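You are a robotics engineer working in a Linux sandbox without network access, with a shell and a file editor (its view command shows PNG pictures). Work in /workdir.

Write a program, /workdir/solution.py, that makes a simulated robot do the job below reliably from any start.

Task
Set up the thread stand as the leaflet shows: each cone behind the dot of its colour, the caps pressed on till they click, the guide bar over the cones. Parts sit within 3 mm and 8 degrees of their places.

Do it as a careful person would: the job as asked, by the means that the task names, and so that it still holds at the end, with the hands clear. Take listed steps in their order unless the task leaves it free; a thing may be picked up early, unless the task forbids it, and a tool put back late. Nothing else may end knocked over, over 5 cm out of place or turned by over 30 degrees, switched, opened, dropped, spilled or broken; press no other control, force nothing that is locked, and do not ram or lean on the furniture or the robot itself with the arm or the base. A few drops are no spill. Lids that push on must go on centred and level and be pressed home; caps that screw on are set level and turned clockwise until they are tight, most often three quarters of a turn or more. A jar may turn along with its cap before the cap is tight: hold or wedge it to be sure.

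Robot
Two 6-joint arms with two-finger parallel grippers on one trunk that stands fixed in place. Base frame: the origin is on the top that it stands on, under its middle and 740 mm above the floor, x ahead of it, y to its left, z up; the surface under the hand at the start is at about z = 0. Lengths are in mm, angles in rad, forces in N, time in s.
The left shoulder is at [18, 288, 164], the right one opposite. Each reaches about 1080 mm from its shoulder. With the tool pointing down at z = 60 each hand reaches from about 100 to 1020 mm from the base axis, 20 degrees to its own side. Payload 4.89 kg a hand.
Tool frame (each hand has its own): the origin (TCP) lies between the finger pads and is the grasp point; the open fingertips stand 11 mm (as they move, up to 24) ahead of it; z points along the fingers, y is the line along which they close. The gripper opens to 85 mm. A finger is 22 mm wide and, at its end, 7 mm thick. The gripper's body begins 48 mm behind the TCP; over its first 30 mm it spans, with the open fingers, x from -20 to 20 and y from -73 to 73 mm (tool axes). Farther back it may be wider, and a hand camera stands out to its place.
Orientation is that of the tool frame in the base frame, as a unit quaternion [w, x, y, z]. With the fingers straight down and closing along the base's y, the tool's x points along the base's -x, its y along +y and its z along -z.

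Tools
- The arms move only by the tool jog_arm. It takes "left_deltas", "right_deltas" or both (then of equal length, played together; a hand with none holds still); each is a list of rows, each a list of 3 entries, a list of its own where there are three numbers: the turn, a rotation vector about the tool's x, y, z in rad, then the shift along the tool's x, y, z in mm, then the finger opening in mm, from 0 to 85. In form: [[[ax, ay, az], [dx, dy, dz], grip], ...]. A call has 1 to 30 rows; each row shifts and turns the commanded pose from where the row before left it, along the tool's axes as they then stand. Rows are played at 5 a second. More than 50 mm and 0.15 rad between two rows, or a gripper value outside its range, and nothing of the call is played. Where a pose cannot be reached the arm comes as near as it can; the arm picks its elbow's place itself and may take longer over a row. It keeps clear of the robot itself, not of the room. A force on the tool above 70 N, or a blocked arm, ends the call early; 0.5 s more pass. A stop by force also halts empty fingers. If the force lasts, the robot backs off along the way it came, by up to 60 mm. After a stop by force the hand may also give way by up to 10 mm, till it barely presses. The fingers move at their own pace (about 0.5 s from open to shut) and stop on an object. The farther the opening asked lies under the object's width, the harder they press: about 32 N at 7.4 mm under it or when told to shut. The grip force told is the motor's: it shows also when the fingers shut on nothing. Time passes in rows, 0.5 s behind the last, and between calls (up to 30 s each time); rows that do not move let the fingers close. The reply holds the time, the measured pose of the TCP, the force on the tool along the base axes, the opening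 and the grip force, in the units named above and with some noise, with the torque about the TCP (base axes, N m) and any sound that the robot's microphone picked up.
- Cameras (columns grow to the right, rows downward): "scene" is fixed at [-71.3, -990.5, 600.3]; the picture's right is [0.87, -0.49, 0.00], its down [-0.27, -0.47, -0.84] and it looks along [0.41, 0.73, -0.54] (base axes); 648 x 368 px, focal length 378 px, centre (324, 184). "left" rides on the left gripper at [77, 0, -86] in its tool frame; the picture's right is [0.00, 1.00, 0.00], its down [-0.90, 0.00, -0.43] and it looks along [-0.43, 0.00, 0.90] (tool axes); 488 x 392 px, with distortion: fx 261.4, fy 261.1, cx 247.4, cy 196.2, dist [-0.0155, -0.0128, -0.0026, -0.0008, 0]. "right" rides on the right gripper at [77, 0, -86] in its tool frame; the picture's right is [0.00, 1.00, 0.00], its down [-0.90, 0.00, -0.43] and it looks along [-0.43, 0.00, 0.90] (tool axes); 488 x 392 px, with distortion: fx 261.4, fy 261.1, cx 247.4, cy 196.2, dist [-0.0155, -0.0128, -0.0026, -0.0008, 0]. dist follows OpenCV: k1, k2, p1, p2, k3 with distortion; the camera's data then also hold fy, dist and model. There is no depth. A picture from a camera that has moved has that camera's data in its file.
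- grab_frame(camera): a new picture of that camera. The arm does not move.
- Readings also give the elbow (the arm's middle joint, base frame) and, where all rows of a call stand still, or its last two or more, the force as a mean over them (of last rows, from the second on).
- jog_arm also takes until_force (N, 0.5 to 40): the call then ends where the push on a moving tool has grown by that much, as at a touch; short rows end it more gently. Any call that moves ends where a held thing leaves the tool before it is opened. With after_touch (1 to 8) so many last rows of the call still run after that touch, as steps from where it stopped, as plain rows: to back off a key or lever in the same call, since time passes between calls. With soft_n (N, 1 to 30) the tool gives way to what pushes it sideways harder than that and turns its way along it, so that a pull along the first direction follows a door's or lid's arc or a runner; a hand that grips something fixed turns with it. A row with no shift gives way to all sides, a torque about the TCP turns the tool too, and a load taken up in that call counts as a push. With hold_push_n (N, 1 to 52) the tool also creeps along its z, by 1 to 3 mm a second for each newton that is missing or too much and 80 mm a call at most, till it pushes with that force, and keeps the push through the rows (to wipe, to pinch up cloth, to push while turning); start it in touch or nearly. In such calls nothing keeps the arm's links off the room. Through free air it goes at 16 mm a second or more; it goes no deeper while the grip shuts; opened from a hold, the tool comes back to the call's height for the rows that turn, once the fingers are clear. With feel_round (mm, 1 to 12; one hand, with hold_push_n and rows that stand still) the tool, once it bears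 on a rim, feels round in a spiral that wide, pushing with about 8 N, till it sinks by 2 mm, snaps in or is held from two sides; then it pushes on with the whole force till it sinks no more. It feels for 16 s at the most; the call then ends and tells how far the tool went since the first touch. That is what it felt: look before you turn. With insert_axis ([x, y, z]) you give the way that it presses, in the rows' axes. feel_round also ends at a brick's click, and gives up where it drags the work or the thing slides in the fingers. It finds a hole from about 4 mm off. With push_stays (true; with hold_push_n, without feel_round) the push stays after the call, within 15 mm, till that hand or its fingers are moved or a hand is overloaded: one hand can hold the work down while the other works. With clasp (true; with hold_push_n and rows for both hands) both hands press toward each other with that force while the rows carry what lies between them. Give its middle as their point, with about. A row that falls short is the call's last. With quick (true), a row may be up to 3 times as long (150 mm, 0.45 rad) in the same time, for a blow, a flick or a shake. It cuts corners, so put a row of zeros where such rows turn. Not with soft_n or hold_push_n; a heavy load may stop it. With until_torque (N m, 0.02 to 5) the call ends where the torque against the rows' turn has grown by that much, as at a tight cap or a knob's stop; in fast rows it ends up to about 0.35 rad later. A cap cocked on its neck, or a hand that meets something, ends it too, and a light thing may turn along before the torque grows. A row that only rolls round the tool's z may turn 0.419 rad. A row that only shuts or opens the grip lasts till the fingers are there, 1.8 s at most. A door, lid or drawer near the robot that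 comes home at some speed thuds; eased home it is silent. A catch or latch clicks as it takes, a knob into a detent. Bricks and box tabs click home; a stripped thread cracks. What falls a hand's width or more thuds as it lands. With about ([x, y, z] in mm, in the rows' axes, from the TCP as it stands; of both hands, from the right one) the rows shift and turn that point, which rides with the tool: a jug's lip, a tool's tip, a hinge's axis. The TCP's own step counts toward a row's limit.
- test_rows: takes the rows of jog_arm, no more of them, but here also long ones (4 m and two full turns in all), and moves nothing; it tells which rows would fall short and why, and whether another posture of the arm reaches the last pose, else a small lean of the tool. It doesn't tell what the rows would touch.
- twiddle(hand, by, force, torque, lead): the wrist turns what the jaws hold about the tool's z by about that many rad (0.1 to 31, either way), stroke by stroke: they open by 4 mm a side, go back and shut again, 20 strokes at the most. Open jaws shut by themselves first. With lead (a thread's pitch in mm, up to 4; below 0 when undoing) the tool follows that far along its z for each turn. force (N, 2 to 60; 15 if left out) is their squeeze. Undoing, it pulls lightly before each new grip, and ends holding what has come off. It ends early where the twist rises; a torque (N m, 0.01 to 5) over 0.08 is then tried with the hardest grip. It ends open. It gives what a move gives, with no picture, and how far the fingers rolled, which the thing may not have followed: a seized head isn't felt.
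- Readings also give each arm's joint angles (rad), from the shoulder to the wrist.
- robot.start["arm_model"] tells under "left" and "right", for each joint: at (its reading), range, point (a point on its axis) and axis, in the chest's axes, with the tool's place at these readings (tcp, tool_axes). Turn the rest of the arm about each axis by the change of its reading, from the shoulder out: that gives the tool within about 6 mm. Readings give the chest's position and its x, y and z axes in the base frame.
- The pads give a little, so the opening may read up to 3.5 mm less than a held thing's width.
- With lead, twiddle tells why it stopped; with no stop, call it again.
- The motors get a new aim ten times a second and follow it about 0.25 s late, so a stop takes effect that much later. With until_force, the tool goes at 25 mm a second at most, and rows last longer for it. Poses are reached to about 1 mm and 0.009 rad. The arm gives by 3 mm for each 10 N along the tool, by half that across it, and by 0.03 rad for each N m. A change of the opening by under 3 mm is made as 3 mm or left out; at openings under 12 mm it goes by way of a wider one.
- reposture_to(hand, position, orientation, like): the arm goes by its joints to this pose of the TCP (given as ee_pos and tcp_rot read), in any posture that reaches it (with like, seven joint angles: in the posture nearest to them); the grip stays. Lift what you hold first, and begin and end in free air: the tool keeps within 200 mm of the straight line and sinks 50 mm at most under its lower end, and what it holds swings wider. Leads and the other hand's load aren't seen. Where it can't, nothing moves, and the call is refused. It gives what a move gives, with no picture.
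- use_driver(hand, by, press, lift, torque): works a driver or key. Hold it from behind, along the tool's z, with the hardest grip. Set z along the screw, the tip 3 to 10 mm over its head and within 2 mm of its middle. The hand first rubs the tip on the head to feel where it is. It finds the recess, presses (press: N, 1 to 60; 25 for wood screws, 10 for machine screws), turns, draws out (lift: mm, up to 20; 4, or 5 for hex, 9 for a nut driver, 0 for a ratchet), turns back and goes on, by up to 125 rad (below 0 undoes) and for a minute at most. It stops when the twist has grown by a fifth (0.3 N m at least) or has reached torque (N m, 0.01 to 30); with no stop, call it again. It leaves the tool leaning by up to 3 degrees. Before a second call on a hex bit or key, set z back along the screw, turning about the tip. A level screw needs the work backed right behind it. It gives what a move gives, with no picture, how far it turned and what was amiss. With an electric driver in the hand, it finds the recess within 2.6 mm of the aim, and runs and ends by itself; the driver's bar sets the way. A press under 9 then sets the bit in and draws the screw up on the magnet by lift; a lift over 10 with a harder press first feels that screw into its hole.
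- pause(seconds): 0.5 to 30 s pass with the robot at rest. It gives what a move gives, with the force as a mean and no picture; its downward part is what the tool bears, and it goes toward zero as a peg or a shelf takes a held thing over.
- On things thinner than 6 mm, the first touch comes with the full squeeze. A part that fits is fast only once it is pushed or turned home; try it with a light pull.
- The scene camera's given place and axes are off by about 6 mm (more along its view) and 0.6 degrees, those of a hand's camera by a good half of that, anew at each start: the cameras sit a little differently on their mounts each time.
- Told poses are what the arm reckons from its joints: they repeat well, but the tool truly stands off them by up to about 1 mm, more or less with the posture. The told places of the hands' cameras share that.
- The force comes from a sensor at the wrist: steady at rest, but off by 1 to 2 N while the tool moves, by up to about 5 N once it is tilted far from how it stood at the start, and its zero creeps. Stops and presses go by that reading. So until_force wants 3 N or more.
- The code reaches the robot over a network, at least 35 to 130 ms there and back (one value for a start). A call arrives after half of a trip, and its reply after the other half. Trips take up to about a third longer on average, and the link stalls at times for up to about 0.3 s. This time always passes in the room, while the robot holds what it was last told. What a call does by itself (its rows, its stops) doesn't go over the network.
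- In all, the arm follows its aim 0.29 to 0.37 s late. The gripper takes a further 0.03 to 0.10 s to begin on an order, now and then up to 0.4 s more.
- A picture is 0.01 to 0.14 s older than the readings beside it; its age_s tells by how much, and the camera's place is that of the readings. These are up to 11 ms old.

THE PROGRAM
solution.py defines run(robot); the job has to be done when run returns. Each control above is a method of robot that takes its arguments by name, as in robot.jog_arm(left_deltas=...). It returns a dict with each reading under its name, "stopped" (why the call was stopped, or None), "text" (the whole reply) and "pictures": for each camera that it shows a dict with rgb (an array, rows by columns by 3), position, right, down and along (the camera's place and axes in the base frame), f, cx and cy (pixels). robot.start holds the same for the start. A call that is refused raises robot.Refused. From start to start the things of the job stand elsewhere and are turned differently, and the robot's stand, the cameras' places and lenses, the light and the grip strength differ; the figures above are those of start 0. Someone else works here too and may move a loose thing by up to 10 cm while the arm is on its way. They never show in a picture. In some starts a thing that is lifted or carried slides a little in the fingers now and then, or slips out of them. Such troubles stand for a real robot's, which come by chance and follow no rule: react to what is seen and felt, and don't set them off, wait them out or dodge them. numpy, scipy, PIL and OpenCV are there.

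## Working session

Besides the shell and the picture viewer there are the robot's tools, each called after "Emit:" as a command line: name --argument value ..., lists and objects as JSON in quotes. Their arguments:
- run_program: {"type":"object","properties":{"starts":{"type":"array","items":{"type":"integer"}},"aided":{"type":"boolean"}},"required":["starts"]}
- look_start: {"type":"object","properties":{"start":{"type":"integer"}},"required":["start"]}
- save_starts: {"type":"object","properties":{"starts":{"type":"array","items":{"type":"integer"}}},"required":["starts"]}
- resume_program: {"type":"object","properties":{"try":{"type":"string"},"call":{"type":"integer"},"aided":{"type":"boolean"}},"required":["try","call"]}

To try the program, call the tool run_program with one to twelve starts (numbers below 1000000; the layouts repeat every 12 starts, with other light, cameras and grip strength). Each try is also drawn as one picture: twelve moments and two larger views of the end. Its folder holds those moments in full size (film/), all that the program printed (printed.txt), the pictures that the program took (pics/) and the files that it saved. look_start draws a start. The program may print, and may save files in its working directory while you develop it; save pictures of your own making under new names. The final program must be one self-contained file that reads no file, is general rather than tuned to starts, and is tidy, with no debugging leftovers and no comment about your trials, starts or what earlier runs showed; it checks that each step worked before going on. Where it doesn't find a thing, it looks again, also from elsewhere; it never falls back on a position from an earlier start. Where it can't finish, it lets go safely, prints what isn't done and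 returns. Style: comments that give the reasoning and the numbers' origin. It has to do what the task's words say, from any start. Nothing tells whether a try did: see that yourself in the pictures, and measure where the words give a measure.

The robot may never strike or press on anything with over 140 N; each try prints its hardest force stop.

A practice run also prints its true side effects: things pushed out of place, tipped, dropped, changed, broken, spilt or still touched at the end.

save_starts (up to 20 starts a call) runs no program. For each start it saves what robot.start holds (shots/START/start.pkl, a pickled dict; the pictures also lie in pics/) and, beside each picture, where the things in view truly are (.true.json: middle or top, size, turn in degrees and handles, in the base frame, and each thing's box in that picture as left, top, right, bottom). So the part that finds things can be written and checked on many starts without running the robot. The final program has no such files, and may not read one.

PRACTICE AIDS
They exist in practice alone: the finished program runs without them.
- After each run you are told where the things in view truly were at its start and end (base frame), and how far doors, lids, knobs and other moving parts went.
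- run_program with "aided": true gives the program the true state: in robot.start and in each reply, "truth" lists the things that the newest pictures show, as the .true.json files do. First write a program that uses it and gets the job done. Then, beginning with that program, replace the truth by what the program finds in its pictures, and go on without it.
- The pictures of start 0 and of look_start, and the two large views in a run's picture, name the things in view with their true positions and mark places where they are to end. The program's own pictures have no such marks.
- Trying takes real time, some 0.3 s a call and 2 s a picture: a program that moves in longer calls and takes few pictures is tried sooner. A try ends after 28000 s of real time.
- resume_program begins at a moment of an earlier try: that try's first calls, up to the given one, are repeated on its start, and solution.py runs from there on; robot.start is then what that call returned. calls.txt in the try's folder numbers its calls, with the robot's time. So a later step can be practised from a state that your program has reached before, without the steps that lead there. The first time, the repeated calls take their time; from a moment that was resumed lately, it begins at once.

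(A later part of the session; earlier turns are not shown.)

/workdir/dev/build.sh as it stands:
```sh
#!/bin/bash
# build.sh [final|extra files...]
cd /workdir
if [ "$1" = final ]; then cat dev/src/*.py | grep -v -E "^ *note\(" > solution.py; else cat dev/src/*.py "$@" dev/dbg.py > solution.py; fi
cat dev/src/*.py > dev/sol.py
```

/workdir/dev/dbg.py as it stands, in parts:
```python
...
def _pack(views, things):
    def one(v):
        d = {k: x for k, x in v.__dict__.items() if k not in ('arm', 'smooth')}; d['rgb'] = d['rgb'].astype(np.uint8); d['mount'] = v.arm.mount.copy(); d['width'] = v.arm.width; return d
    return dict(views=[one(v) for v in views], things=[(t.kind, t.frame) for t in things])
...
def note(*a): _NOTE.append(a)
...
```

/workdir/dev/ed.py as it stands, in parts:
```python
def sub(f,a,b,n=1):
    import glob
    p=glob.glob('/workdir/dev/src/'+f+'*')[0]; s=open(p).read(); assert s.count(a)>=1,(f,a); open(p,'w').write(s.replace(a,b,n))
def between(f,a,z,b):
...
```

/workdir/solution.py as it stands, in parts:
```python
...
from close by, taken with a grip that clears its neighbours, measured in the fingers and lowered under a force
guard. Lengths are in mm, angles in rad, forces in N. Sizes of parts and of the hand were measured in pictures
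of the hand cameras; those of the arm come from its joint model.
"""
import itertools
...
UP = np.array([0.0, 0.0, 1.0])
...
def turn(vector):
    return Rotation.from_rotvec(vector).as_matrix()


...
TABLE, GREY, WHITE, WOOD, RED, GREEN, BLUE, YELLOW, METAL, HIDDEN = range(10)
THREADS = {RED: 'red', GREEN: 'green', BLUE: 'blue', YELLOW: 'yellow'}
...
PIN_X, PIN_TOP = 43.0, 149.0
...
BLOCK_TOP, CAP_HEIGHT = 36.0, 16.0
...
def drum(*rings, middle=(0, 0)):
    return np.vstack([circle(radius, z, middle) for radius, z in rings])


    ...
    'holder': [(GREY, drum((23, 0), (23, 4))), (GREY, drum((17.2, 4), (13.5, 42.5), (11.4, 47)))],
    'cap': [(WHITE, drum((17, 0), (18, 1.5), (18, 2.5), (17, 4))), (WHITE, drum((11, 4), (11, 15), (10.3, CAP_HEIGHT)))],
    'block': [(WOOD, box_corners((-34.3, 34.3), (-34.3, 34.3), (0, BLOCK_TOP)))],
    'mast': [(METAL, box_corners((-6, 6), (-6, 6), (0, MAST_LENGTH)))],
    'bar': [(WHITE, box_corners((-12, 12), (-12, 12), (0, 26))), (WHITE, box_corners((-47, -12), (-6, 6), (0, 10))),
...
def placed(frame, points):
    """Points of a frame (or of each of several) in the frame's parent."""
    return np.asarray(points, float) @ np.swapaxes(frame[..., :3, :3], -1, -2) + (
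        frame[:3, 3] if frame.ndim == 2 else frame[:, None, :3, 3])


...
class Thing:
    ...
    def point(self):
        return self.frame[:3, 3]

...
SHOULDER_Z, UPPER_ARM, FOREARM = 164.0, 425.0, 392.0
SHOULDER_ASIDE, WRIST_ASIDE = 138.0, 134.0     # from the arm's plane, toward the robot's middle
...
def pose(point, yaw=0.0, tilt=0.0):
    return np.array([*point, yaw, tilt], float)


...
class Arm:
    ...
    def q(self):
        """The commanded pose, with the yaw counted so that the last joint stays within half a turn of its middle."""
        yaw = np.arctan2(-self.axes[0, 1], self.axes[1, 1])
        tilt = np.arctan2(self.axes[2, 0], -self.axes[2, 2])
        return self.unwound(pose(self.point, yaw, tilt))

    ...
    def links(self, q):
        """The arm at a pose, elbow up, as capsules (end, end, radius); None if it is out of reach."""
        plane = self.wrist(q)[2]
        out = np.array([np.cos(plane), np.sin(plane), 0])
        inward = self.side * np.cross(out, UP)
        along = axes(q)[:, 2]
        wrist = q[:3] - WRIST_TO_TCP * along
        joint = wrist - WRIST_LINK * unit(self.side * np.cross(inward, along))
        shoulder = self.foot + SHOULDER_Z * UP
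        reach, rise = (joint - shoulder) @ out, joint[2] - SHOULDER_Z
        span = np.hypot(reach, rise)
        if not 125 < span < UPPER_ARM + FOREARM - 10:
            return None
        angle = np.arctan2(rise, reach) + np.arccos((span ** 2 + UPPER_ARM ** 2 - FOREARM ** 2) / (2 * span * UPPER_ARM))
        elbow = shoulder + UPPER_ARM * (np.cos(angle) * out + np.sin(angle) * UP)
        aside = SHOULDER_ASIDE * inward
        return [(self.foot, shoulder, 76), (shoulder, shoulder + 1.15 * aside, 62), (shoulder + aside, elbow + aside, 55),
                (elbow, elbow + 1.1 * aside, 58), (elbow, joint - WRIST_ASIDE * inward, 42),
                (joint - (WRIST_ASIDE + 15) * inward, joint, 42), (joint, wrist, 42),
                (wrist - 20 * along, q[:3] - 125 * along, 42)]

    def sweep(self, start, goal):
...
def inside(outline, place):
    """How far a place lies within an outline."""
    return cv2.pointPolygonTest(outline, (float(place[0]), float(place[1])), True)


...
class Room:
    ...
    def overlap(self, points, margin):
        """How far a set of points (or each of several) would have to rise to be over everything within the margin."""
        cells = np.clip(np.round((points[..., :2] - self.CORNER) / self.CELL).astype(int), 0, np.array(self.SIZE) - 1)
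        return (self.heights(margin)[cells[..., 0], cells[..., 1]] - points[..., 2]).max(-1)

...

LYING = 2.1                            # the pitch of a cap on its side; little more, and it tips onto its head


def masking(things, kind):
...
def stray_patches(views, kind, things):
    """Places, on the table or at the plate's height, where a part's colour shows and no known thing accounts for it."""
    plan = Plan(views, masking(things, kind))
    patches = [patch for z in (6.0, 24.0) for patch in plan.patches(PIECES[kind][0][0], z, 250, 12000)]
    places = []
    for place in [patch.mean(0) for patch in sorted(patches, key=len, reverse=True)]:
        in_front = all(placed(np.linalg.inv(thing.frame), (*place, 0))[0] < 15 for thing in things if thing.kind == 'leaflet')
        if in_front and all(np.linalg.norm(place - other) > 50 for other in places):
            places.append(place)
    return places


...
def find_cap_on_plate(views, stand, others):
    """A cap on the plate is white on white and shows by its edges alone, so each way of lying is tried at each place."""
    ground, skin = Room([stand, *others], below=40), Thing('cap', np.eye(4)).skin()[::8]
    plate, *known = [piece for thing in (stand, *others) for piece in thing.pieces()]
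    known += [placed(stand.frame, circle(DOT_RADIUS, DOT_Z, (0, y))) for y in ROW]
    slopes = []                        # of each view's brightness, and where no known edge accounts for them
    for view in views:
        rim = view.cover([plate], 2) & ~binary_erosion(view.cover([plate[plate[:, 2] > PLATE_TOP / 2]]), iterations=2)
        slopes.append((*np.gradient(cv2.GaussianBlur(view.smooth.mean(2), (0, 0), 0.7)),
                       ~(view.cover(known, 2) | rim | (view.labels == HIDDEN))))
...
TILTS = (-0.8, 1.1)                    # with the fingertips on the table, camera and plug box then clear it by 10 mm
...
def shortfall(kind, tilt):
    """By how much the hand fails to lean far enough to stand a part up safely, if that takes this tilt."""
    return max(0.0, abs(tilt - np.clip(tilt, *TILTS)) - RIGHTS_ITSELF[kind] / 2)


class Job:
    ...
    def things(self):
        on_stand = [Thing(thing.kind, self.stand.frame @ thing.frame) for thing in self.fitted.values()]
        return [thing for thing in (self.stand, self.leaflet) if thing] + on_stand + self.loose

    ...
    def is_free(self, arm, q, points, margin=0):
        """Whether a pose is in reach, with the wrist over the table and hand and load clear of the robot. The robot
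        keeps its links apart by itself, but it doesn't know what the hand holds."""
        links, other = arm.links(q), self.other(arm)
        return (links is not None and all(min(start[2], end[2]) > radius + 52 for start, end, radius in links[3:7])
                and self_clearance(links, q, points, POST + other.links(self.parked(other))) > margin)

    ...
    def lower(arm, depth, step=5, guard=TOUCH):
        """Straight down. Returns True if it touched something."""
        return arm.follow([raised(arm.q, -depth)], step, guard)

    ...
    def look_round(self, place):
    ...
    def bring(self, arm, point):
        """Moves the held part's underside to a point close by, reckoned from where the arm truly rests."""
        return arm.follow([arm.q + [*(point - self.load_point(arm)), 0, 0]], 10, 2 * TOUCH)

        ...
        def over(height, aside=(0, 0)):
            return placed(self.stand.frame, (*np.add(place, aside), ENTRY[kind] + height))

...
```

```bash
cd /workdir; sed -n 1,360p dev/src/60_job.py
```

```text
# ---------------------------------------------------------------------------------------------------------------
# The job.
# ---------------------------------------------------------------------------------------------------------------

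@dataclass(frozen=True)
class Grip:
    opening: float                     # before the grip: some 5 mm free on each side, more where the part may lean
    width: float                       # of the part where it is held
    height: float                      # of that place on the part's axis
    depth: float = 0.0                 # how far the fingertips go down past it
    squeeze: float = 0.0               # the opening asked for; 0 gives the full 32 N


GRIPS = {
    # Felt squashes, and its hole with it: at 46 of 54 mm the pad is held with 3 N; from 42 mm on it binds on the pin.
    'pad': Grip(64, 46.4, 4.5, 2.7, squeeze=46), 'holder': Grip(41, 29, 31), 'cap': Grip(33, 22, 5.2),
    'mast': Grip(30, 12, 160), 'bar': Grip(38, 24, 5.5), **dict.fromkeys(THREADS.values(), Grip(58, 44.5, 73)),
}
# A fallen part is best taken at its middle, so that it doesn't swing. The other grips are for cramped places.
FALLEN_GRIPS = {
    'pad': [Grip(68, 46.4, 4.5, 2, squeeze=46), Grip(61, 46.4, 4.5, 0, squeeze=46)],
    'holder': [Grip(58, 32, 24, 9), Grip(41, 29, 34, 5), Grip(54, 46, 2, 3), Grip(54, 46, 2, 0.5)],
    'cap': [Grip(48, 35, 2.5, 6), Grip(43, 35, 2.5, 2)],
    'mast': [Grip(26, 12, height, 3.5) for height in (105, 75, 135, 45, 165)],
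    'bar': [Grip(40, 24, 13, 6)],
    **dict.fromkeys(THREADS.values(), [Grip(68, 49, 55, 10), Grip(57, 45, 80, 4), Grip(65, 54, 20, 4)]),
}
# How far from upright a part may be let go and still fall onto its foot: about 0.6 of the angle at which it tips.
RIGHTS_ITSELF = {'pad': 0.85, 'holder': 0.55, 'cap': 0.7, 'mast': 0.01, 'bar': 0.6, **dict.fromkeys(THREADS.values(), 0.3)}
# Heights of a part's underside where it meets what it goes on or into, and where it is home.
ENTRY = {**dict.fromkeys(GRIPS, PIN_TOP), 'mast': SOCKET_TOP, 'bar': PLATE_TOP + MAST_LENGTH}
SEAT = {'pad': PLATE_TOP, 'holder': PLATE_TOP + 9, **dict.fromkeys(THREADS.values(), PLATE_TOP + 13), 'cap': 137,
        'mast': PLATE_TOP, 'bar': PLATE_TOP + MAST_LENGTH - 20}

# Poses of the left hand (mirrored for the right) that show the table from the arms' feet to the leaflet. They are
# high enough to need no knowledge of what stands there.
SURVEY = [(340, 40, 420, 0, 0.3), (430, 190, 420, 0, 0), (400, 330, 420, -0.2, 0.5), (400, 590, 420, 0.25, 0.4),
          (450, 470, 420, 0, 0.05)]
PARK = (420, 520, 430, 0, 0)
# Poses in the stand's frame whose heights, turns and leans tell a camera's shift from its turn.
CALIBRATION = [(20, -30, 290, 0.9, 0), (20, 30, 290, -0.9, 0), (40, 0, 300, 0, 0.5), (43, -40, 190, 0, 0),
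               (43, 40, 190, 0, 0.4)]
ALL_ROUND = [(0, -0.25), (1.4, -0.25), (0, 0.8), (-1.4, -0.25)]        # yaw and tilt for looks from four sides
IN_VIEW = (-15, 0, 200)                # a point of the tool frame that the camera sees well over the fingers
TILTS = (-0.8, 1.1)                    # with the fingertips on the table, camera and plug box then clear it by 10 mm
# The chamfers catch a part within about 1.5 mm, so places 2 mm apart leave no gap; depth (x) is the least sure.
PECKS = [(0, 0), (0, 0), (2, 0), (-2, 0), (1, 1.8), (-1, -1.8), (1, -1.8), (-1, 1.8), (4, 0), (-4, 0)]
TOUCH = 4.0                            # the force reading is off by up to 2 N while the tool moves
SLIDE = 30.0                           # allowed for a part that slides down in the fingers
HOVER = 70.0
TRIES = 10


def righting_tilt(rise):
    """The hand's tilt at which a held part stands upright, from the part's axis in the tool frame."""
    return np.arctan2(rise[0], -rise[2])


def needs_two_turns(kind, pitch):
    """The hand can't lean far enough to stand up a part that is on its head; that one is laid on its side first."""
    return abs(wrap(pitch)) > LYING + 0.2 and kind != 'bar'


def shortfall(kind, tilt):
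    """By how much the hand fails to lean far enough to stand a part up safely, if that takes this tilt."""
    return max(0.0, abs(tilt - np.clip(tilt, *TILTS)) - RIGHTS_ITSELF[kind] / 2)


class Job:
    def __init__(self, robot):
        self.robot = robot
        self.arms = [Arm(robot, hand) for hand in ('left', 'right')]
        self.active = None             # the arm at work; the other is parked
        self.table = self.stand = self.colours = self.leaflet = None
        self.loose = []
        self.fitted = {}               # by kind and place; in the stand's frame
        self.views = []                # of the last survey
        self.last_held = None          # where a part last left the fingers
        self.attempt = 0               # at the present step
        self.random = np.random.default_rng(0)
        self.stood_mast = None         # the mast, if it was stood on the table
        self.mast_may_lie = False      # from the hand's going for it till it is stood up again

    # --- Moving ------------------------------------------------------------------------------------------------

    def things(self):
        on_stand = [Thing(thing.kind, self.stand.frame @ thing.frame) for thing in self.fitted.values()]
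        return [thing for thing in (self.stand, self.leaflet) if thing] + on_stand + self.loose

    def whim(self):
        """A chance addition to a choice's cost that grows with the attempts, so that a failure isn't just repeated."""
        return self.random.uniform(0, max(0, self.attempt - 1) / 2)

    def other(self, arm):
        return self.arms[1 - self.arms.index(arm)]

    @staticmethod
    def parked(arm):
        return np.array(PARK) * [1, arm.side, 1, 1, 1]

    @staticmethod
    def tool_points(arm):
        return np.vstack([hand_points(arm.hold.opening), arm.load.skin()]) if arm.load else hand_points(arm.opening)

    def is_free(self, arm, q, points, margin=0):
        """Whether a pose is in reach, with the wrist over the table and hand and load clear of the robot. The robot
        keeps its links apart by itself, but it doesn't know what the hand holds."""
        links, other = arm.links(q), self.other(arm)
        return (links is not None and all(min(start[2], end[2]) > radius + 52 for start, end, radius in links[3:7])
                and self_clearance(links, q, points, POST + other.links(self.parked(other))) > margin)

    def route(self, arm, goal, then=()):
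        """Straight up, across at a height that clears everything, and straight down to the goal.
        None if the arm can't go that way and on through the poses `then`."""
        room, points = Room(self.things()), self.tool_points(arm)
        start, goal = arm.q, arm.unwound(goal)
        flat = arm.sweep(raised(start, -start[2]), raised(goal, -goal[2]))
        least = max(room.overlap(placed(frame_of(q[:3], axes(q)), points), 15) for q in flat)
        least += SLIDE + 10 if arm.load else 20
        low, high = sorted((start[2], goal[2]))
        levels = [max(least, z) for z in (high, low, 150)] + [least + extra for extra in (50, 100, 200)]
        for level in dict.fromkeys(levels):
            path = [raised(q, level) for q in flat]
            is_clear = all(self.is_free(arm, q, points) and room.arm_overlap(arm.links(q), q, points, 15) < -19
                           for q in path[1:])
            if is_clear and arm.can_follow(path + [goal, *then]):
                return path + [goal]
        return None

    def go_to_first(self, options, height=0.0):
        """Goes to a height over the first pose of these (arm, pose) that has a clear way, and returns that pair."""
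        for arm, q in itertools.islice(options, 60):
            self.use(arm)
            path = self.route(arm, raised(q, height), then=[q])
            if path:
                arm.follow(path)
                return arm, q
        return None, None

    def travel(self, arm, goal):
        if self.go_to_first([(arm, goal)])[0] is None:
            raise Trouble(f'no clear way for the {arm.hand} arm to {goal[:3].round()}')

    def use(self, arm):
        if self.active not in (None, arm):
            self.travel(self.active, self.parked(self.active))
        self.active = arm

    @staticmethod
    def lower(arm, depth, step=5, guard=TOUCH):
        """Straight down. Returns True if it touched something."""
        return arm.follow([raised(arm.q, -depth)], step, guard)

    # --- Looking -----------------------------------------------------------------------------------------------

    def look(self, arm):
        picture = self.robot.grab_frame(camera=arm.hand)['pictures'][arm.hand]
        other = self.other(arm)
        return View(arm, picture, POST + (arm.links(arm.q) or [])[:5] + (other.links(other.q) or []))

    def survey(self, repeat):
        """Looks at the whole table; if that is a repeat, from a little elsewhere each time."""
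        shift = np.array([35 * np.cos(2.4 * repeat), 35 * np.sin(2.4 * repeat), 0, 0.15 * (-1) ** repeat, 0]) * bool(repeat)
        self.views = []
        for arm in sorted(self.arms, key=lambda arm: arm is not self.active):
            for q in np.array(SURVEY) * [1, arm.side, 1, arm.side, 1]:
                if self.go_to_first([(arm, q + shift), (arm, q)])[0]:
                    if arm.opening < 85:
                        arm.grip(85)
                    self.views.append(self.look(arm))
        if not self.views:
            raise Trouble('no clear way to look at the table')

    def find_things(self):
        plan = Plan(self.views)
        self.table = find_table(plan)
        self.leaflet = find_leaflet(plan, self.stand) or self.leaflet
        self.loose = find_parts(plan, [thing for thing in (self.stand, self.leaflet) if thing])
        # The thin, mirroring mast shows badly from afar, so it is taken to stand where it should till a close look.
        if self.missing()['mast']:
            blocks = [thing for thing in self.loose if thing.kind == 'block']
            self.loose += [self.stood_mast] if self.stood_mast else [
                Thing('mast', block.frame @ frame_of(MAST_IN_BLOCK * UP)) for block in blocks[:1]]

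    def missing(self):
        return Counter(kind for kind, _ in self.steps()) - Counter(thing.kind for thing in self.things())

    def get_ready(self, repeat):
        """Lifts the hands clear, finds everything and calibrates both cameras."""
        for arm in self.arms:
            arm.follow([raised(arm.q, PARK[2] - arm.q[2])])
        for arm in self.arms:
            arm.follow(arm.sweep(arm.q, self.parked(arm)))
        self.survey(repeat)
        stand, self.colours = find_stand(self.views)
        if stand is None:
            raise Trouble('the stand is not to be seen')
        own = {arm: [view for view in self.views if view.arm is arm] for arm in self.arms}
        for arm in self.arms:
            self.stand = fit_stand(own[arm], stand, self.colours, 25, True) or stand
        self.find_things()
        for arm in self.arms[::-1]:
            for q in CALIBRATION:
                if self.go_to_first([(arm, pose(placed(self.stand.frame, q[:3]), self.stand.yaw + q[3], q[4]))])[0]:
                    own[arm].append(self.look(arm))
            stand = fit_stand(own[arm], self.stand, self.colours, 25, True)
            if stand is None:
                raise Trouble('the dots do not agree between the pictures')
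            self.stand = stand
        self.find_things()
        self.find_missing(self.missing())

    def look_again(self, repeat):
        """Finds everything anew. A part that shows at a new place may have fallen, and counts as missing for now."""
        before = [thing for thing in self.loose if thing.stands]
        self.survey(repeat)
        # What has fallen may cover the dots. Nothing is fitted till they show again.
        self.stand = fit_stand(self.views, self.stand, self.colours, 10) or find_stand(self.views)[0] or self.stand
        self.find_things()
        self.loose = [thing for thing in self.loose if thing.kind in ('block', 'mast') or any(
            old.kind == thing.kind and np.linalg.norm(old.point - thing.point) < 6 for old in before)]

    def look_round(self, place):
        room, points, views = Room(self.things()), hand_points(85), []
        for yaw, tilt in ALL_ROUND:
            q = pose((*place, 15), yaw, tilt)
            q[:3] -= axes(q) @ IN_VIEW
            q[2] += max(0, 25 + room.overlap(placed(frame_of(q[:3], axes(q)), points), 15))
            arms = sorted(self.arms, key=lambda arm: np.linalg.norm(arm.foot - q[:3]) - 250 * (arm is self.active))
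            arm, _ = self.go_to_first([(arm, q) for arm in arms if self.is_free(arm, q, points)])
            if arm:
                views.append(self.look(arm))
        return views

    def find_missing(self, wanted):
        """Looks from all round at the places where missing parts may be, the nearest to where one fell first. A fair
        match has to wait till the other places are seen; things that merely look alike score up to about 0.5."""
        for kind, count in wanted.items():
            fair = []
            places = [place for place in stray_patches(self.views, kind, self.things()) if inside(self.table, place) > 5]
            if self.last_held is not None:
                places = sorted(places, key=lambda place: np.linalg.norm(place - self.last_held))[:3] + [self.last_held]
            note('strays', kind, np.array(places))
            for _ in range(count):
                while places and not any(thing.match > 0.62 for thing in fair):
                    place = places.pop(0)
                    views = self.look_round(place)
                    if len(views) > 1:
                        thing = find_fallen(views, kind, place, self.things())
                        note('fallen', kind, thing.frame, thing.pitch, thing.match, place, _pack(views, self.things()))
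                        if not (kind == 'mast' and thing.stands):
                            fair.append(thing)
                if kind == 'cap' and not any(thing.match > 0.62 for thing in fair):
                    views = [view for y in (-85, 85) for view in self.look_round(placed(self.stand.frame, (PIN_X, y, 0))[:2])]
                    fair.append(find_cap_on_plate(views, self.stand, self.things()[1:]))
                    note('fallen', kind, fair[-1].frame, fair[-1].pitch, fair[-1].match, self.stand.point[:2], _pack(views, self.things()))
                best = max(fair, key=lambda thing: thing.match, default=None)
                if best is None or best.match < 0.43:
                    break
                self.loose = [other for other in self.loose if not other.kind == kind == 'mast'] + [best]
                fair = [thing for thing in fair if np.linalg.norm(thing.point - best.point) > 40]

    def locate(self, view, thing):
        """A loose thing's place from close by."""
        if thing.kind == 'mast' and thing.stands and thing.point[2] > MAST_IN_BLOCK / 2:
            block = self.locate(view, Thing('block', upright(thing.point * [1, 1, 0], thing.yaw)))
            if hole_is_empty(view, block.frame @ frame_of(BLOCK_TOP * UP)):
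                raise Trouble('the mast is not in its block')
            return self.leaning_mast(view, block.frame @ frame_of(MAST_IN_BLOCK * UP))
        if thing.kind == 'mast':
            return refined([view], thing, (2, 2, 0, 0.02, 0), reaches=(8, 4, 2, 1.5))
        is_round = thing.is_level and thing.kind not in ('bar', 'block')
        spread = (2, 2, 0.4, 0 if is_round else 0.03, 0)
        if thing.kind == 'cap' and gap(thing.point[:2], self.stand) < 15:       # white on white
            return refined([view], thing, spread)
        rough = best_place([view], thing.kind, thing.frame, 8, 1, [0] if is_round else np.radians(np.arange(-6, 7, 2)))
        note('locate', thing.kind, rough.frame, rough.match)
        if rough.match < (0.42 if thing.stands else 0.3):
            raise Trouble(f'the {thing.kind} is not where it was')
        return refined([view], rough, spread)

    @staticmethod
    def leaning_mast(view, frame):
        """The mast stands loose in a hole and may lean by 0.03 either way."""
        def frame_at(x):
            return frame @ frame_of((0, 0, 0), turn((x[0], x[1], 0)))

        return Thing('mast', frame_at(fit_outline([view], 'mast', frame_at, (0.02, 0.02), reaches=(8, 4, 2, 1.5))[0]))

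    def seen_in_place(self, kind, place):
        """Looks at a place on the stand. Returns the part, in the stand's frame, if it sits there."""
        back, height = {'holder': (100, 220), 'mast': (0, 275), 'bar': (40, 300)}.get(kind, (50, 220))
        q = pose(placed(self.stand.frame, (place[0] - back, place[1], height)), self.stand.yaw)
        arm, _ = self.go_to_first([(self.active, q), (self.other(self.active), q)])
        if arm is None:
            raise Trouble('no clear way to look at the stand')
        view = self.look(arm)
        self.stand = fit_stand([view], self.stand, self.colours, 10) or self.stand
        frame = self.stand.frame @ frame_of((*place, SEAT[kind]))
        if kind == 'mast':
            there = not hole_is_empty(view, self.stand.frame @ frame_of((*place, SOCKET_TOP)))
            frame = self.leaning_mast(view, frame).frame
        else:
            if kind == 'bar':          # its weight draws the loose mast forward by 4.5 mm, and it sags by 0.07
                frame = self.stand.frame @ pitched((SOCKET_X - 4.5, 0, SEAT[kind]), 0, -0.07)
            # A cap may still lack its press, and a holder doesn't show against its pad.
            frames = np.array([frame_of(rise * UP) @ frame for rise in ((0, 2, 4, 6) if kind == 'cap' else (0,))])
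            behind = [p for thing in self.things() if thing.kind == 'pad' and kind == 'holder' for p in thing.pieces()]
            match = agreement([view], kind, frames, behind).max()
            note('check', kind, frame, match)
            there = match > 0.28
        return Thing(kind, np.linalg.inv(self.stand.frame) @ frame) if there else None

    # --- Taking and setting down -------------------------------------------------------------------------------

    @staticmethod
    def grip_pose(thing, grip, yaw, tilt):
        """The pose at which the fingers take a thing. A leaning finger takes it near its lowest corner."""
        aside = 7.7 * np.clip(tilt / 0.6, -1, 1)
        spot = placed(thing.frame, grip.height * UP) + ((11 - abs(aside)) * np.sin(abs(tilt)) - grip.depth) * UP
        return pose(spot - axes(pose(spot, yaw, tilt)) @ (-aside, 0, fingertip(grip.width)), yaw, tilt)

    @staticmethod
    def grip_angles(thing):
        """Each yaw and tilt with which a thing can be taken, and how little it is liked."""
        if thing.stands:
            count = {'bar': 1, 'mast': 4}.get(thing.kind, 24)
            return [(thing.yaw + 2 * np.pi * i / count, tilt, 8 * tilt) for i in range(count) for tilt in (0, 0.3, 0.55, 0.75)]
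        # The hand leans toward the top of a fallen part, so that it can lean the other way to stand it up. The jaws
        # turn a part that is a little askew, and a round one on its head can be taken from any side.
        any_side = thing.is_level and thing.kind != 'bar'
        askews = np.arange(12) * np.pi / 12 if any_side else (0, 0.2, -0.2)
        change = thing.pitch - np.copysign(LYING, thing.pitch) * needs_two_turns(thing.kind, thing.pitch)
        return [(thing.yaw + half + askew, tilt,
                 tilt ** 2 + (tilt - pitch) ** 2 + 30 * shortfall(thing.kind, tilt - pitch) + 60 * abs(askew) * (not any_side))
                for half, pitch in ((0, change), (np.pi, -change)) for askew in askews
                for tilt in np.linspace(*TILTS, 20)]

    def grip_options(self, thing, grip, mouth):
        """Arms and poses to take a thing with, the most upright, roomy and little turned first."""
        underside = thing.skin()[:, 2].min()
        room = Room([other for other in self.things() if other is not thing], above=underside + 2)
        points = np.vstack([hand_points(grip.opening), hand_points(grip.width)[::3]])
        options = []
        for arm, (yaw, tilt, dislike) in itertools.product(self.arms, self.grip_angles(thing)):
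            q = arm.unwound(self.grip_pose(thing, grip, yaw, tilt))
            roll = abs(q[3] - arm.wrist(q)[2])
            fitting = pose(mouth + q[:3] - thing.point + 80 * UP, self.stand.yaw, tilt) if thing.stands else q
            if roll > (2.8 if thing.stands else np.pi) or not all(self.is_free(arm, at, points, 8) for at in (q, fitting)):
                continue
            tightness = next((cost for margin, cost in ((9, 0), (5, 1.5), (2, 7)) if
                              room.arm_overlap(arm.links(q), q, points, margin) < -3), None)
            if tightness is not None:
                reach = np.linalg.norm(q[:3] - arm.foot) + np.linalg.norm(mouth - arm.foot)
                cost = dislike + tightness + 0.4 * roll + 0.3 * abs(q[3]) + reach / 250 + 0.5 * (arm is not self.active)
                options.append((cost + self.whim(), arm, q))
        return [option[1:] for option in sorted(options, key=lambda option: option[0])]

    def take(self, kind, mouth):
        """Takes the part of a kind that is nearest to where it goes, of those that the hand can get at. Fallen ones
```

```bash
cd /workdir; sed -n 361,700p dev/src/60_job.py
```

```text
        and those on the plate come first, as they are in the way. Returns the arm and the part as it was found."""
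        parts = sorted((thing for thing in self.loose if thing.kind == kind),
                       key=lambda thing: np.linalg.norm(thing.point - mouth))
        self.mast_may_lie = kind == 'mast'
        if not parts:
            raise Trouble(f'no {kind} is to be seen')
        parts = [thing for thing in parts if not thing.stands or thing.point[2] > PLATE_TOP / 2] or parts
        for thing in parts:
            for grip in [GRIPS[kind]] if thing.stands else FALLEN_GRIPS[kind]:
                for arm in self.arms:
                    arm.opening = grip.opening
                arm, q = self.go_to_first(self.grip_options(thing, grip, mouth), HOVER)
                if arm:
                    self.close_on(arm, thing, grip, q)
                    return arm, thing
        if not (kind == 'mast' and parts[0].stands):
            self.nudge(parts[0])
        raise Trouble(f'no grip on the {kind} clears its neighbours')

    def pushes(self, thing):
        """Arms, poses behind a thing and shifts from there that push it into the open, the best first."""
        others, skin, points = [other for other in self.things() if other is not thing], thing.skin(), hand_points(0)
        middle, low = skin.mean(0), skin[:, 2].min()
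        room, whole_room = Room(others, above=low + 2), Room(self.things(), above=low + 2)

        def openness(place):
            """The hand widens upward, so it needs more distance from a tall piece than from a low one."""
            return min(60, *(-inside(footprint(piece), place) - min(piece[:, 2].max() - low, 130) / 5
                             for piece in room.pieces))

        options = []
        for bearing in self.stand.yaw + np.arange(16) * np.pi / 8:
            way = turn(bearing * UP)[:, 0]
            lengths = list(itertools.takewhile(
                lambda length: room.overlap(skin + length * way, 0) < 2
                and inside(self.table, middle + length * way) > min(100, inside(self.table, middle)), range(10, 70, 10)))
            behind = -((skin - middle) @ way)[np.abs(np.cross(skin - middle, way)[:, 2]) < 15].min(initial=-10)
            for arm, quarter, tilt, height in itertools.product(self.arms, range(4), (0, 0.4, -0.4, 0.8, -0.7), (3, 12)):
                q = pose(middle - (behind + 17) * way, bearing + quarter * np.pi / 2, tilt)
                q[:3] -= axes(q)[:, 2] * fingertip(0)
                q[2] = low + height - (points @ axes(q)[2]).min()

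                def is_clear(length, room=room):
                    at = q + [*(length * way), 0, 0]
                    return self.is_free(arm, at, points, 8) and room.arm_overlap(arm.links(at), at, points, 3) < -1

                if lengths and height < np.ptp(skin[:, 2]) - 3 and is_clear(0, whole_room):
                    for length in itertools.takewhile(lambda length: is_clear(length + 8), lengths):
                        cost = 5 * abs(tilt) + height + abs(wrap(q[3])) - openness(middle + length * way) - length / 8
                        options.append((cost + 10 * self.whim(), arm, arm.unwound(q), (length + 8) * way))
        return [option[1:] for option in sorted(options, key=lambda option: option[0])]

    def nudge(self, thing):
        """Pushes a thing into the open with the shut fingertips, low down so that it slides or rolls."""
        for arm in self.arms:
            arm.opening = 0.0
        for arm, q, shift in self.pushes(thing)[:60]:
            if self.go_to_first([(arm, q)], 20)[0]:
                note('nudge', thing.kind, q, shift)
                if not arm.follow([q], 5, TOUCH):
                    arm.follow([q + [*shift, 0, 0]], 5, 2 * TOUCH)
                    arm.follow([arm.q - [*(6 * unit(shift)), 0, 0]])
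                self.last_held = (thing.skin().mean(0) + shift)[:2]
                return

    def close_on(self, arm, thing, grip, q):
        """Goes down round a thing, grips it and lifts it. It may have been moved, so it is looked at on the way."""
        seen = self.locate(self.look(arm), thing)
        q = self.grip_pose(seen, grip, q[3] + wrap(seen.yaw - thing.yaw), q[4])
        arm.follow([raised(q, HOVER - 15)])
        if arm.follow([q], 5, TOUCH) and arm.q[2] > q[2] + 2:
            raise Trouble(f'the hand touched something {arm.q[2] - q[2]:.0f} mm short of the {thing.kind}')
        # In the hand's shadow colours may mislead, so edges will do as well: a part 6 mm off fits under half of them.
        view = self.look(arm)
        if thing.stands and refined([view], seen, (1, 1, 0.4, 0, 0), reaches=(2, 1.5)).match < 0.6:
            if np.linalg.norm(self.locate(view, seen).point - seen.point) > 3:
                raise Trouble(f'the {thing.kind} is not between the fingers')
        width = arm.grip(grip.squeeze)
        if not arm.holds() or abs(width - grip.width) > 4:
            arm.grip(grip.opening)
            raise Trouble(f'the fingers shut to {width} mm on the {thing.kind}')
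        # The jaws bring the part to their middle, and square ones in line with them.
        held = np.linalg.inv(frame_of(*arm.measured())) @ seen.frame
        across, rise = [0, np.copysign(1, held[1, 1]), 0], unit(held[:3, 2] * [1, 0, 1])
        arm.load = Thing(thing.kind, frame_of(held[:3, 3] * [1, 0, 1], np.c_[np.cross(across, rise), across, rise]))
        arm.hold = grip
        self.loose.remove(thing)
        arm.follow([raised(arm.q, 40)], 10)

    def let_go(self, arm):
        """Opens the fingers no wider than they came in."""
        arm.grip(arm.hold.opening)
        self.last_held, arm.load = self.load_point(arm)[:2], None

    def free_places(self, arm, tilt):
        """Poses at which the held part touches the table well clear of everything, the best first. An arm's shoulder
        sweeps 220 mm round its foot, low enough to knock over a mast or a cone."""
        room, points, things = Room(self.things(), above=0), self.tool_points(arm), self.things()
        size = np.ptp(Thing(arm.load.kind, np.eye(4)).skin(), axis=0).max()
        places = [place for place in box_corners(range(160, 560, 40), range(-640, 641, 40), (0,))
                  if inside(self.table, place) > 110
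                  and min(np.linalg.norm(place - each.foot) for each in self.arms) > (275 if size > 100 else 180)]

        def cost(place):
            free = min(60 + size / 2, *(gap(place[:2], thing) for thing in things))
            return np.linalg.norm(place - arm.point) - 8 * free + 100 * self.whim()

        for place in sorted(places, key=cost):
            for yaw in np.pi / 4 * np.array([0, 1, -1, 2, -2, 3, -3]):
                frame = axes(pose(place, yaw, tilt))
                q = pose([*(place - frame @ arm.load.skin().mean(0))[:2], -(points @ frame[2]).min()], yaw, tilt)
                if self.is_free(arm, q, points, 25) and room.arm_overlap(arm.links(q), q, points, 25) < -10:
                    yield arm, q

    def can_be_righted(self, arm, q):
        """Whether the held part, laid down at this pose, could be taken from there so as to be stood up."""
        thing = Thing(arm.load.kind, frame_of(q[:3], axes(q)) @ arm.load.frame)
        return any(shortfall(thing.kind, righting_tilt(axes(at).T @ thing.frame[:3, 2])) == 0
                   for _, at in self.grip_options(thing, FALLEN_GRIPS[thing.kind][0], thing.point)[:1])

    def set_down(self, arm):
        """Stands the held part on a free place of the table. If the hand can't lean that far, the part is laid on its
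        side where it can be taken better."""
        kind, needed, lying = arm.load.kind, righting_tilt(arm.load.frame[:3, 2]), arm.q[4]
        if needs_two_turns(kind, lying - needed):
            lying = min(wrap(needed + LYING), wrap(needed - LYING), key=lambda tilt: abs(tilt - np.mean(TILTS)))
        choices = [self.free_places(arm, tilt) for tilt in np.clip(needed, *TILTS) * np.array([1, 0.85, 0.7, 0.5])
                   if abs(tilt - needed) < RIGHTS_ITSELF[kind] or kind == 'bar']
        choices += [(option for option in itertools.islice(self.free_places(arm, lying), 80)
                     if self.can_be_righted(*option)), self.free_places(arm, lying)]
        if not any(self.go_to_first(options, SLIDE + 10)[0] for options in choices):
            raise Trouble(f'no free place for the {kind}')
        note('set_down', kind, arm.q, needed)
        if not self.lower(arm, SLIDE + 2, step=3):
            self.lower(arm, 16, step=1.5)
        thing = Thing(kind, frame_of(*arm.measured()) @ arm.load.frame)
        self.let_go(arm)
        self.loose.append(thing)
        if kind == 'mast' and thing.stands:
            self.stood_mast, self.mast_may_lie = Thing(kind, upright(thing.point * [1, 1, 0], thing.yaw)), False

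    def free_hand(self, arm):
        if arm.load:
            (self.set_down if arm.holds() else self.let_go)(arm)

    # --- Fitting -----------------------------------------------------------------------------------------------

    @staticmethod
    def pose_for_load(arm, point, yaw):
        """The pose at which the held part stands upright with its underside at a point."""
        q = pose(point, yaw, righting_tilt(arm.load.frame[:3, 2]))
        return pose(point - axes(q) @ arm.load.point, yaw, q[4])

    @staticmethod
    def load_point(arm):
        return placed(frame_of(*arm.measured()), arm.load.point)

    def bring(self, arm, point):
        """Moves the held part's underside to a point close by, reckoned from where the arm truly rests."""
        return arm.follow([arm.q + [*(point - self.load_point(arm)), 0, 0]], 10, 2 * TOUCH)

    def measure_load(self, arm):
        """Finds, in one picture, the stand's place and how the part sits in the fingers."""
        view, load = self.look(arm), arm.load
        stand = fit_stand([view], self.stand, self.colours, 10)
        if stand is None:
            raise Trouble('the dots are not where they were')
        self.stand = stand
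        pivot = np.array([0, 0, fingertip(arm.hold.width) - 5])
        squash = np.diag([1, arm.width / 54 if load.kind == 'pad' else 1, 1, 1])

        def held_at(x):
            return frame_of(pivot + x[:3], turn((0, x[3], 0))) @ frame_of(-pivot) @ load.frame

        x, share = fit_outline([view], load.kind, lambda x: view.tool @ held_at(x) @ squash, (1, 0.5, 0.5, 0.01))
        note('load', load.kind, view.tool @ held_at(x) @ squash, x, share)
        # A part that doesn't fit its outline has slid; touch will tell how far. Only a pad is held too lightly for that.
        if share > 0.3:
            arm.load = Thing(load.kind, held_at(x))
        elif load.kind == 'pad':
            raise Trouble('the pad has tipped in the fingers')

    def enter(self, arm, place):
        """Lowers the held part 7 mm past the mouth of its place. If it lands on the rim, it is lifted, measured anew
        and tried beside there."""
        gripped, kind = arm.load, arm.load.kind

        def over(height, aside=(0, 0)):
            return placed(self.stand.frame, (*np.add(place, aside), ENTRY[kind] + height))

        self.travel(arm, self.pose_for_load(arm, over(SLIDE + 5), self.stand.yaw))
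        for aside in PECKS:
            self.measure_load(arm)
            arm.follow([self.pose_for_load(arm, over(SLIDE, aside), self.stand.yaw)])
            if not (self.bring(arm, over(12, aside)) or self.bring(arm, over(4, aside)) or self.lower(arm, 11, step=1.5)):
                # No touch is no proof: a lightly held pad tips out of the way, and the stand may have been moved.
                self.measure_load(arm)
                if np.linalg.norm(self.load_point(arm) - over(-7)) < 4:
                    return
            note('peck', kind, aside, self.load_point(arm) - over(0))
            if self.load_point(arm)[2] > over(3)[2]:
                # An early touch tells how far the part has slid; the picture took that for a shift sideways.
                tool = frame_of(*arm.measured())
                held = tool @ gripped.frame
                held[2, 3] = over(0)[2]
                arm.load = Thing(kind, np.linalg.inv(tool) @ held)
            arm.follow([raised(arm.q, over(SLIDE)[2] - self.load_point(arm)[2])], 10)
        raise Trouble(f'the {kind} does not go in')

    def press_cap(self, arm):
        """Presses with 20 N, and with 32 N if no click is heard: push fits take up to 30 N."""
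        clicks = arm.clicks
        for force in (20, 32):
            if arm.clicks == clicks:
                self.lower(arm, 20, step=1.5, guard=force)
        return arm.clicks > clicks

    def put_on(self, arm, place):
        """Brings the held part to its place on the stand (x, y in the stand's frame) and lets go of it there."""
        kind, clicks = arm.load.kind, arm.clicks
        self.enter(arm, place)

        def to_seat():
            return self.load_point(arm)[2] - self.stand.point[2] - SEAT[kind]

        # A pad slides down by itself. Held so lightly, it would tip off if hand and pin came a millimetre out of line.
        if kind == 'holder':
            # The pin's top comes up to the palm before a holder is down; it slides the last of the way.
            hand = placed(frame_of(arm.q[:3], axes(arm.q)), hand_points(arm.hold.opening))
            self.lower(arm, min(-Room([self.stand]).overlap(hand, 3) - 5, to_seat() - 3), guard=8)
        elif kind == 'cap':
            if not (arm.clicks > clicks or self.press_cap(arm) or abs(to_seat()) < 2):
                raise Trouble('the cap does not click')
            note('seat', kind, to_seat(), arm.clicks - clicks)
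        elif kind != 'pad':
            if not self.lower(arm, to_seat() - 6, guard=8) or to_seat() > SLIDE:
                self.lower(arm, 16, step=1.5, guard=6)
            note('seat', kind, to_seat(), 0)
            if not -3 < to_seat() < SLIDE:
                raise Trouble(f'the {kind} stops {to_seat():.0f} mm over its seat')
        self.let_go(arm)

    def press_dropped_cap(self, place):
        """A cap that has slipped onto its pin is pressed home with the shut fingertips."""
        arm, top = self.active, placed(self.stand.frame, (*place, SEAT['cap'] + CAP_HEIGHT + fingertip(0)))
        arm.grip(0)
        self.travel(arm, pose(top + 12 * UP, self.stand.yaw))
        self.press_cap(arm)
        short = arm.point[2] - top[2]
        arm.follow([raised(arm.q, 30)])
        arm.grip(GRIPS['cap'].opening)
        note('pressed', 'cap', short)
        if short > 3:
            raise Trouble(f'the cap stops {short:.0f} mm over its seat')

    def check(self, kind, place):
        """Books a part as fitted if it shows in its place. The arms keep clear of that place in any case."""
        self.fitted[kind, place] = Thing(kind, frame_of((*place, SEAT[kind])))
        try:
            seen = self.seen_in_place(kind, place)
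        finally:
            del self.fitted[kind, place]
        if seen:
            self.fitted[kind, place] = seen
        return bool(seen)

    def fit(self, kind, place):
        """One step of the leaflet. After any trouble the hand is freed and the whole table is looked at anew."""
        for attempt in range(TRIES):
            self.attempt = attempt
            try:
                if attempt:
                    self.fitted.pop((kind, place), None)
                    self.free_hand(self.active)
                    self.look_again(attempt // 3)
                    there = self.check(kind, place)
                    self.find_missing(self.missing() | Counter(mast=self.mast_may_lie and not there))
                    if there and kind == 'cap':
                        self.press_dropped_cap(place)
                    if there:
                        return
                arm, thing = self.take(kind, placed(self.stand.frame, (*place, ENTRY[kind])))
                if not thing.stands:
                    raise Trouble(f'the {kind} had fallen and is stood up first')
                self.put_on(arm, place)
                if self.check(kind, place):
                    return
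                raise Trouble(f'the {kind} does not show in its place')
            except (Trouble, self.robot.Refused) as trouble:
                print(f'Trying again: {trouble}.')
                note('trouble', kind, str(trouble))
        raise Trouble(f'the {kind} could not be fitted')

    def steps(self):
        pins = [(PIN_X, y) for y in ROW]
        return ([('pad', pin) for pin in pins] + [('holder', pin) for pin in pins]
                + [(THREADS[colour], pin) for colour, pin in zip(self.colours, pins)] + [('cap', pin) for pin in pins]
                + [('mast', (SOCKET_X, 0)), ('bar', (SOCKET_X, 0))])

    def clear_hands(self):
        """Sets down what is held, if need be right where it is, and takes the hand away."""
        arm = self.active or self.arms[0]
        try:
            self.free_hand(arm)
            self.travel(arm, self.parked(arm))
        except Trouble:
            if arm.load:
                self.lower(arm, arm.q[2])
                self.let_go(arm)
            arm.follow([raised(arm.q, PARK[2] - arm.q[2])], guard=2 * TOUCH)

    def run(self):
        for attempt in range(TRIES // 2):
            try:
                self.get_ready(attempt)
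                break
            except (Trouble, self.robot.Refused) as trouble:
                print(f'Looking again: {trouble}.')
        else:
            print('Not done: nothing is fitted, as the stand could not be measured.')
            return
        steps = self.steps()
        try:
            for kind, place in steps:
                if kind == 'bar':
                    place = tuple(placed(self.fitted['mast', place].frame, MAST_LENGTH * UP)[:2])
                self.fit(kind, place)
            print('The thread stand is set up.')
        except (Trouble, self.robot.Refused) as trouble:
            print(f'Not done: {trouble}. Still to fit:', ', '.join(kind for kind, _ in steps[len(self.fitted):]))
        try:
            self.clear_hands()
        except (Trouble, self.robot.Refused) as trouble:
            print(f'The hand could not be taken away: {trouble}.')


def run(robot):
    Job(robot).run()
```

```bash
cd /workdir/dev; cat ed.py; cp -r src src_ctx7_backup; cat > /tmp/e1.py <<'EOF'
import sys; sys.path.insert(0,'/workdir/dev')
from ed import *
sub('05', """    'cap': [(WHITE, drum((17, 0), (18, 1.5), (18, 2.5), (17, 4))), (WHITE, drum((11, 4), (11, 15), (10.3, CAP_HEIGHT)))],
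""", """    'cap': [(WHITE, drum((17, 0), (18, 1.5), (18, 2.5), (17, 4))),
            (WHITE, drum((11, 4), (11, 15), (10.3, CAP_HEIGHT)))],
""")
sub('10', """        angle = np.arctan2(rise, reach) + np.arccos((span ** 2 + UPPER_ARM ** 2 - FOREARM ** 2) / (2 * span * UPPER_ARM))
""", """        bend = np.arccos((span ** 2 + UPPER_ARM ** 2 - FOREARM ** 2) / (2 * span * UPPER_ARM))
        angle = np.arctan2(rise, reach) + bend
""")
sub('10', """        return [(self.foot, shoulder, 76), (shoulder, shoulder + 1.15 * aside, 62), (shoulder + aside, elbow + aside, 55),
                (elbow, elbow + 1.1 * aside, 58), (elbow, joint - WRIST_ASIDE * inward, 42),
                (joint - (WRIST_ASIDE + 15) * inward, joint, 42), (joint, wrist, 42),
                (wrist - 20 * along, q[:3] - 125 * along, 42)]
""", """        return [(self.foot, shoulder, 76), (shoulder, shoulder + 1.15 * aside, 62),
                (shoulder + aside, elbow + aside, 55), (elbow, elbow + 1.1 * aside, 58),
                (elbow, joint - WRIST_ASIDE * inward, 42), (joint - (WRIST_ASIDE + 15) * inward, joint, 42),
                (joint, wrist, 42), (wrist - 20 * along, q[:3] - 125 * along, 42)]
""")
sub('55', """    places = []
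    for place in [patch.mean(0) for patch in sorted(patches, key=len, reverse=True)]:
        in_front = all(placed(np.linalg.inv(thing.frame), (*place, 0))[0] < 15 for thing in things if thing.kind == 'leaflet')
""", """    leaflets, places = [thing for thing in things if thing.kind == 'leaflet'], []
    for place in [patch.mean(0) for patch in sorted(patches, key=len, reverse=True)]:
        in_front = all(placed(np.linalg.inv(leaflet.frame), (*place, 0))[0] < 15 for leaflet in leaflets)
""")
sub('55', '''"""A cap on the plate is white on white and shows by its edges alone, so each way of lying is tried at each place."""''',
 '''"""A cap on the plate, white on white, shows by its edges alone, so each way of lying is tried at each place."""''')
sub('55', """LYING = 2.1                            # the pitch of a cap on its side; little more, and it tips onto its head
""", """LYING = 2.1                            # the pitch of a cap on its side; little more, and it tips onto its head
FAIR_MATCH, SURE_MATCH = 0.43, 0.62    # a half-hidden part still reaches the first; look-alikes stay under about 0.5
""")
sub('60', """RIGHTS_ITSELF = {'pad': 0.85, 'holder': 0.55, 'cap': 0.7, 'mast': 0.01, 'bar': 0.6, **dict.fromkeys(THREADS.values(), 0.3)}
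""", """RIGHTS_ITSELF = {'pad': 0.85, 'holder': 0.55, 'cap': 0.7, 'mast': 0.01, 'bar': 0.6,
                 **dict.fromkeys(THREADS.values(), 0.3)}
""")
sub('60', """        shift = np.array([35 * np.cos(2.4 * repeat), 35 * np.sin(2.4 * repeat), 0, 0.15 * (-1) ** repeat, 0]) * bool(repeat)
""", """        shift = pose(turn(2.4 * repeat * UP) @ (35, 0, 0), 0.15 * (-1) ** repeat) * bool(repeat)
""")
sub('60', """        match has to wait till the other places are seen; things that merely look alike score up to about 0.5.\"\"\"
""", """        match has to wait till the other places are seen, as it may be a look-alike.\"\"\"
""")
sub('60', """            places = [place for place in stray_patches(self.views, kind, self.things()) if inside(self.table, place) > 5]
            if self.last_held is not None:
                places = sorted(places, key=lambda place: np.linalg.norm(place - self.last_held))[:3] + [self.last_held]
""", """            places = stray_patches(self.views, kind, self.things())
            places = [place for place in places if inside(self.table, place) > 5]
            if self.last_held is not None:
                places = sorted(places, key=lambda place: np.linalg.norm(place - self.last_held))[:3] + [self.last_held]
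""")
sub('60', "while places and not any(thing.match > 0.62 for thing in fair):", "while places and not any(thing.match > SURE_MATCH for thing in fair):")
sub('60', """                if kind == 'cap' and not any(thing.match > 0.62 for thing in fair):
                    views = [view for y in (-85, 85) for view in self.look_round(placed(self.stand.frame, (PIN_X, y, 0))[:2])]
                    fair.append(find_cap_on_plate(views, self.stand, self.things()[1:]))
                    note('fallen', kind, fair[-1].frame, fair[-1].pitch, fair[-1].match, self.stand.point[:2], _pack(views, self.things()))
""", """                if kind == 'cap' and not any(thing.match > SURE_MATCH for thing in fair):
                    halves = placed(self.stand.frame, [(PIN_X, -85, 0), (PIN_X, 85, 0)])[:, :2]
                    views = [view for half in halves for view in self.look_round(half)]
                    if len(views) > 1:
                        fair.append(find_cap_on_plate(views, self.stand, self.things()[1:]))
                        note('fallen', kind, fair[-1].frame, fair[-1].pitch, fair[-1].match, self.stand.point[:2], _pack(views, self.things()))
""")
sub('60', "best.match < 0.43", "best.match < FAIR_MATCH")
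sub('60', """            return [(thing.yaw + 2 * np.pi * i / count, tilt, 8 * tilt) for i in range(count) for tilt in (0, 0.3, 0.55, 0.75)]
""", """            return [(thing.yaw + 2 * np.pi * i / count, tilt, 8 * tilt)
                    for i in range(count) for tilt in (0, 0.3, 0.55, 0.75)]
""")
sub('60', """        return [(thing.yaw + half + askew, tilt,
                 tilt ** 2 + (tilt - pitch) ** 2 + 30 * shortfall(thing.kind, tilt - pitch) + 60 * abs(askew) * (not any_side))
                for half, pitch in ((0, change), (np.pi, -change)) for askew in askews
                for tilt in np.linspace(*TILTS, 20)]
""", """
        def dislike(askew, tilt, pitch):
            return (tilt ** 2 + (tilt - pitch) ** 2 + 30 * shortfall(thing.kind, tilt - pitch)
                    + 60 * abs(askew) * (not any_side))

        return [(thing.yaw + half + askew, tilt, dislike(askew, tilt, pitch))
                for half, pitch in ((0, change), (np.pi, -change)) for askew in askews
                for tilt in np.linspace(*TILTS, 20)]
""")
sub('60', """            if roll > (2.8 if thing.stands else np.pi) or not all(self.is_free(arm, at, points, 8) for at in (q, fitting)):
""", """            if (thing.stands and roll > 2.8) or not all(self.is_free(arm, at, points, 8) for at in (q, fitting)):
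""")
sub('60', """            lengths = list(itertools.takewhile(
                lambda length: room.overlap(skin + length * way, 0) < 2
                and inside(self.table, middle + length * way) > min(100, inside(self.table, middle)), range(10, 70, 10)))
""", """            lengths = list(itertools.takewhile(lambda length: has_room(length * way), range(10, 70, 10)))
""")
sub('60', """        options = []
        for bearing in self.stand.yaw + np.arange(16) * np.pi / 8:
""", """        def has_room(shift):
            from_edge = inside(self.table, middle + shift)
            return room.overlap(skin + shift, 0) < 2 and from_edge > min(100, inside(self.table, middle))

        options = []
        for bearing in self.stand.yaw + np.arange(16) * np.pi / 8:
""")
sub('60', """            for arm, quarter, tilt, height in itertools.product(self.arms, range(4), (0, 0.4, -0.4, 0.8, -0.7), (3, 12)):
""", """            postures = itertools.product(self.arms, range(4), (0, 0.4, -0.4, 0.8, -0.7), (3, 12))
            for arm, quarter, tilt, height in postures:
""")
sub('60', "# A part that doesn't fit its outline has slid; touch will tell how far. Only a pad is held too lightly for that.",
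          "# A part that doesn't fit its outline has slid. Touch will tell how far, but a pad is held too lightly for that.")
sub('60', """            if not (self.bring(arm, over(12, aside)) or self.bring(arm, over(4, aside)) or self.lower(arm, 11, step=1.5)):
""", """            touched = self.bring(arm, over(12, aside)) or self.bring(arm, over(4, aside))
            if not (touched or self.lower(arm, 11, step=1.5)):
""")
sub('00', """guard. Lengths are in mm, angles in rad, forces in N. Sizes of parts and of the hand were measured in pictures
of the hand cameras; those of the arm come from its joint model.
""", """guard; a look at its place ends the step. A part that was moved or has slipped is searched for, and stood up
again if it has fallen. Lengths are in mm, angles in rad, forces in N. Sizes of parts and of the hand were
measured in pictures of the hand cameras; those of the arm come from its joint model.
""")
EOF
python3 /tmp/e1.py; cd /workdir; dev/build.sh final; awk 'length>120 {print FNR": "length": "$0}' solution.py; python3 -m py_compile solution.py; wc -l solution.py
```

```text
def sub(f,a,b,n=1):
    import glob
    p=glob.glob('/workdir/dev/src/'+f+'*')[0]; s=open(p).read(); assert s.count(a)>=1,(f,a); open(p,'w').write(s.replace(a,b,n))
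def between(f,a,z,b):
    import glob
    p=glob.glob('/workdir/dev/src/'+f+'*')[0]; s=open(p).read(); i=s.index(a); j=s.index(z,i+1) if z else len(s); open(p,'w').write(s[:i]+b+s[j:])
1651 solution.py
```

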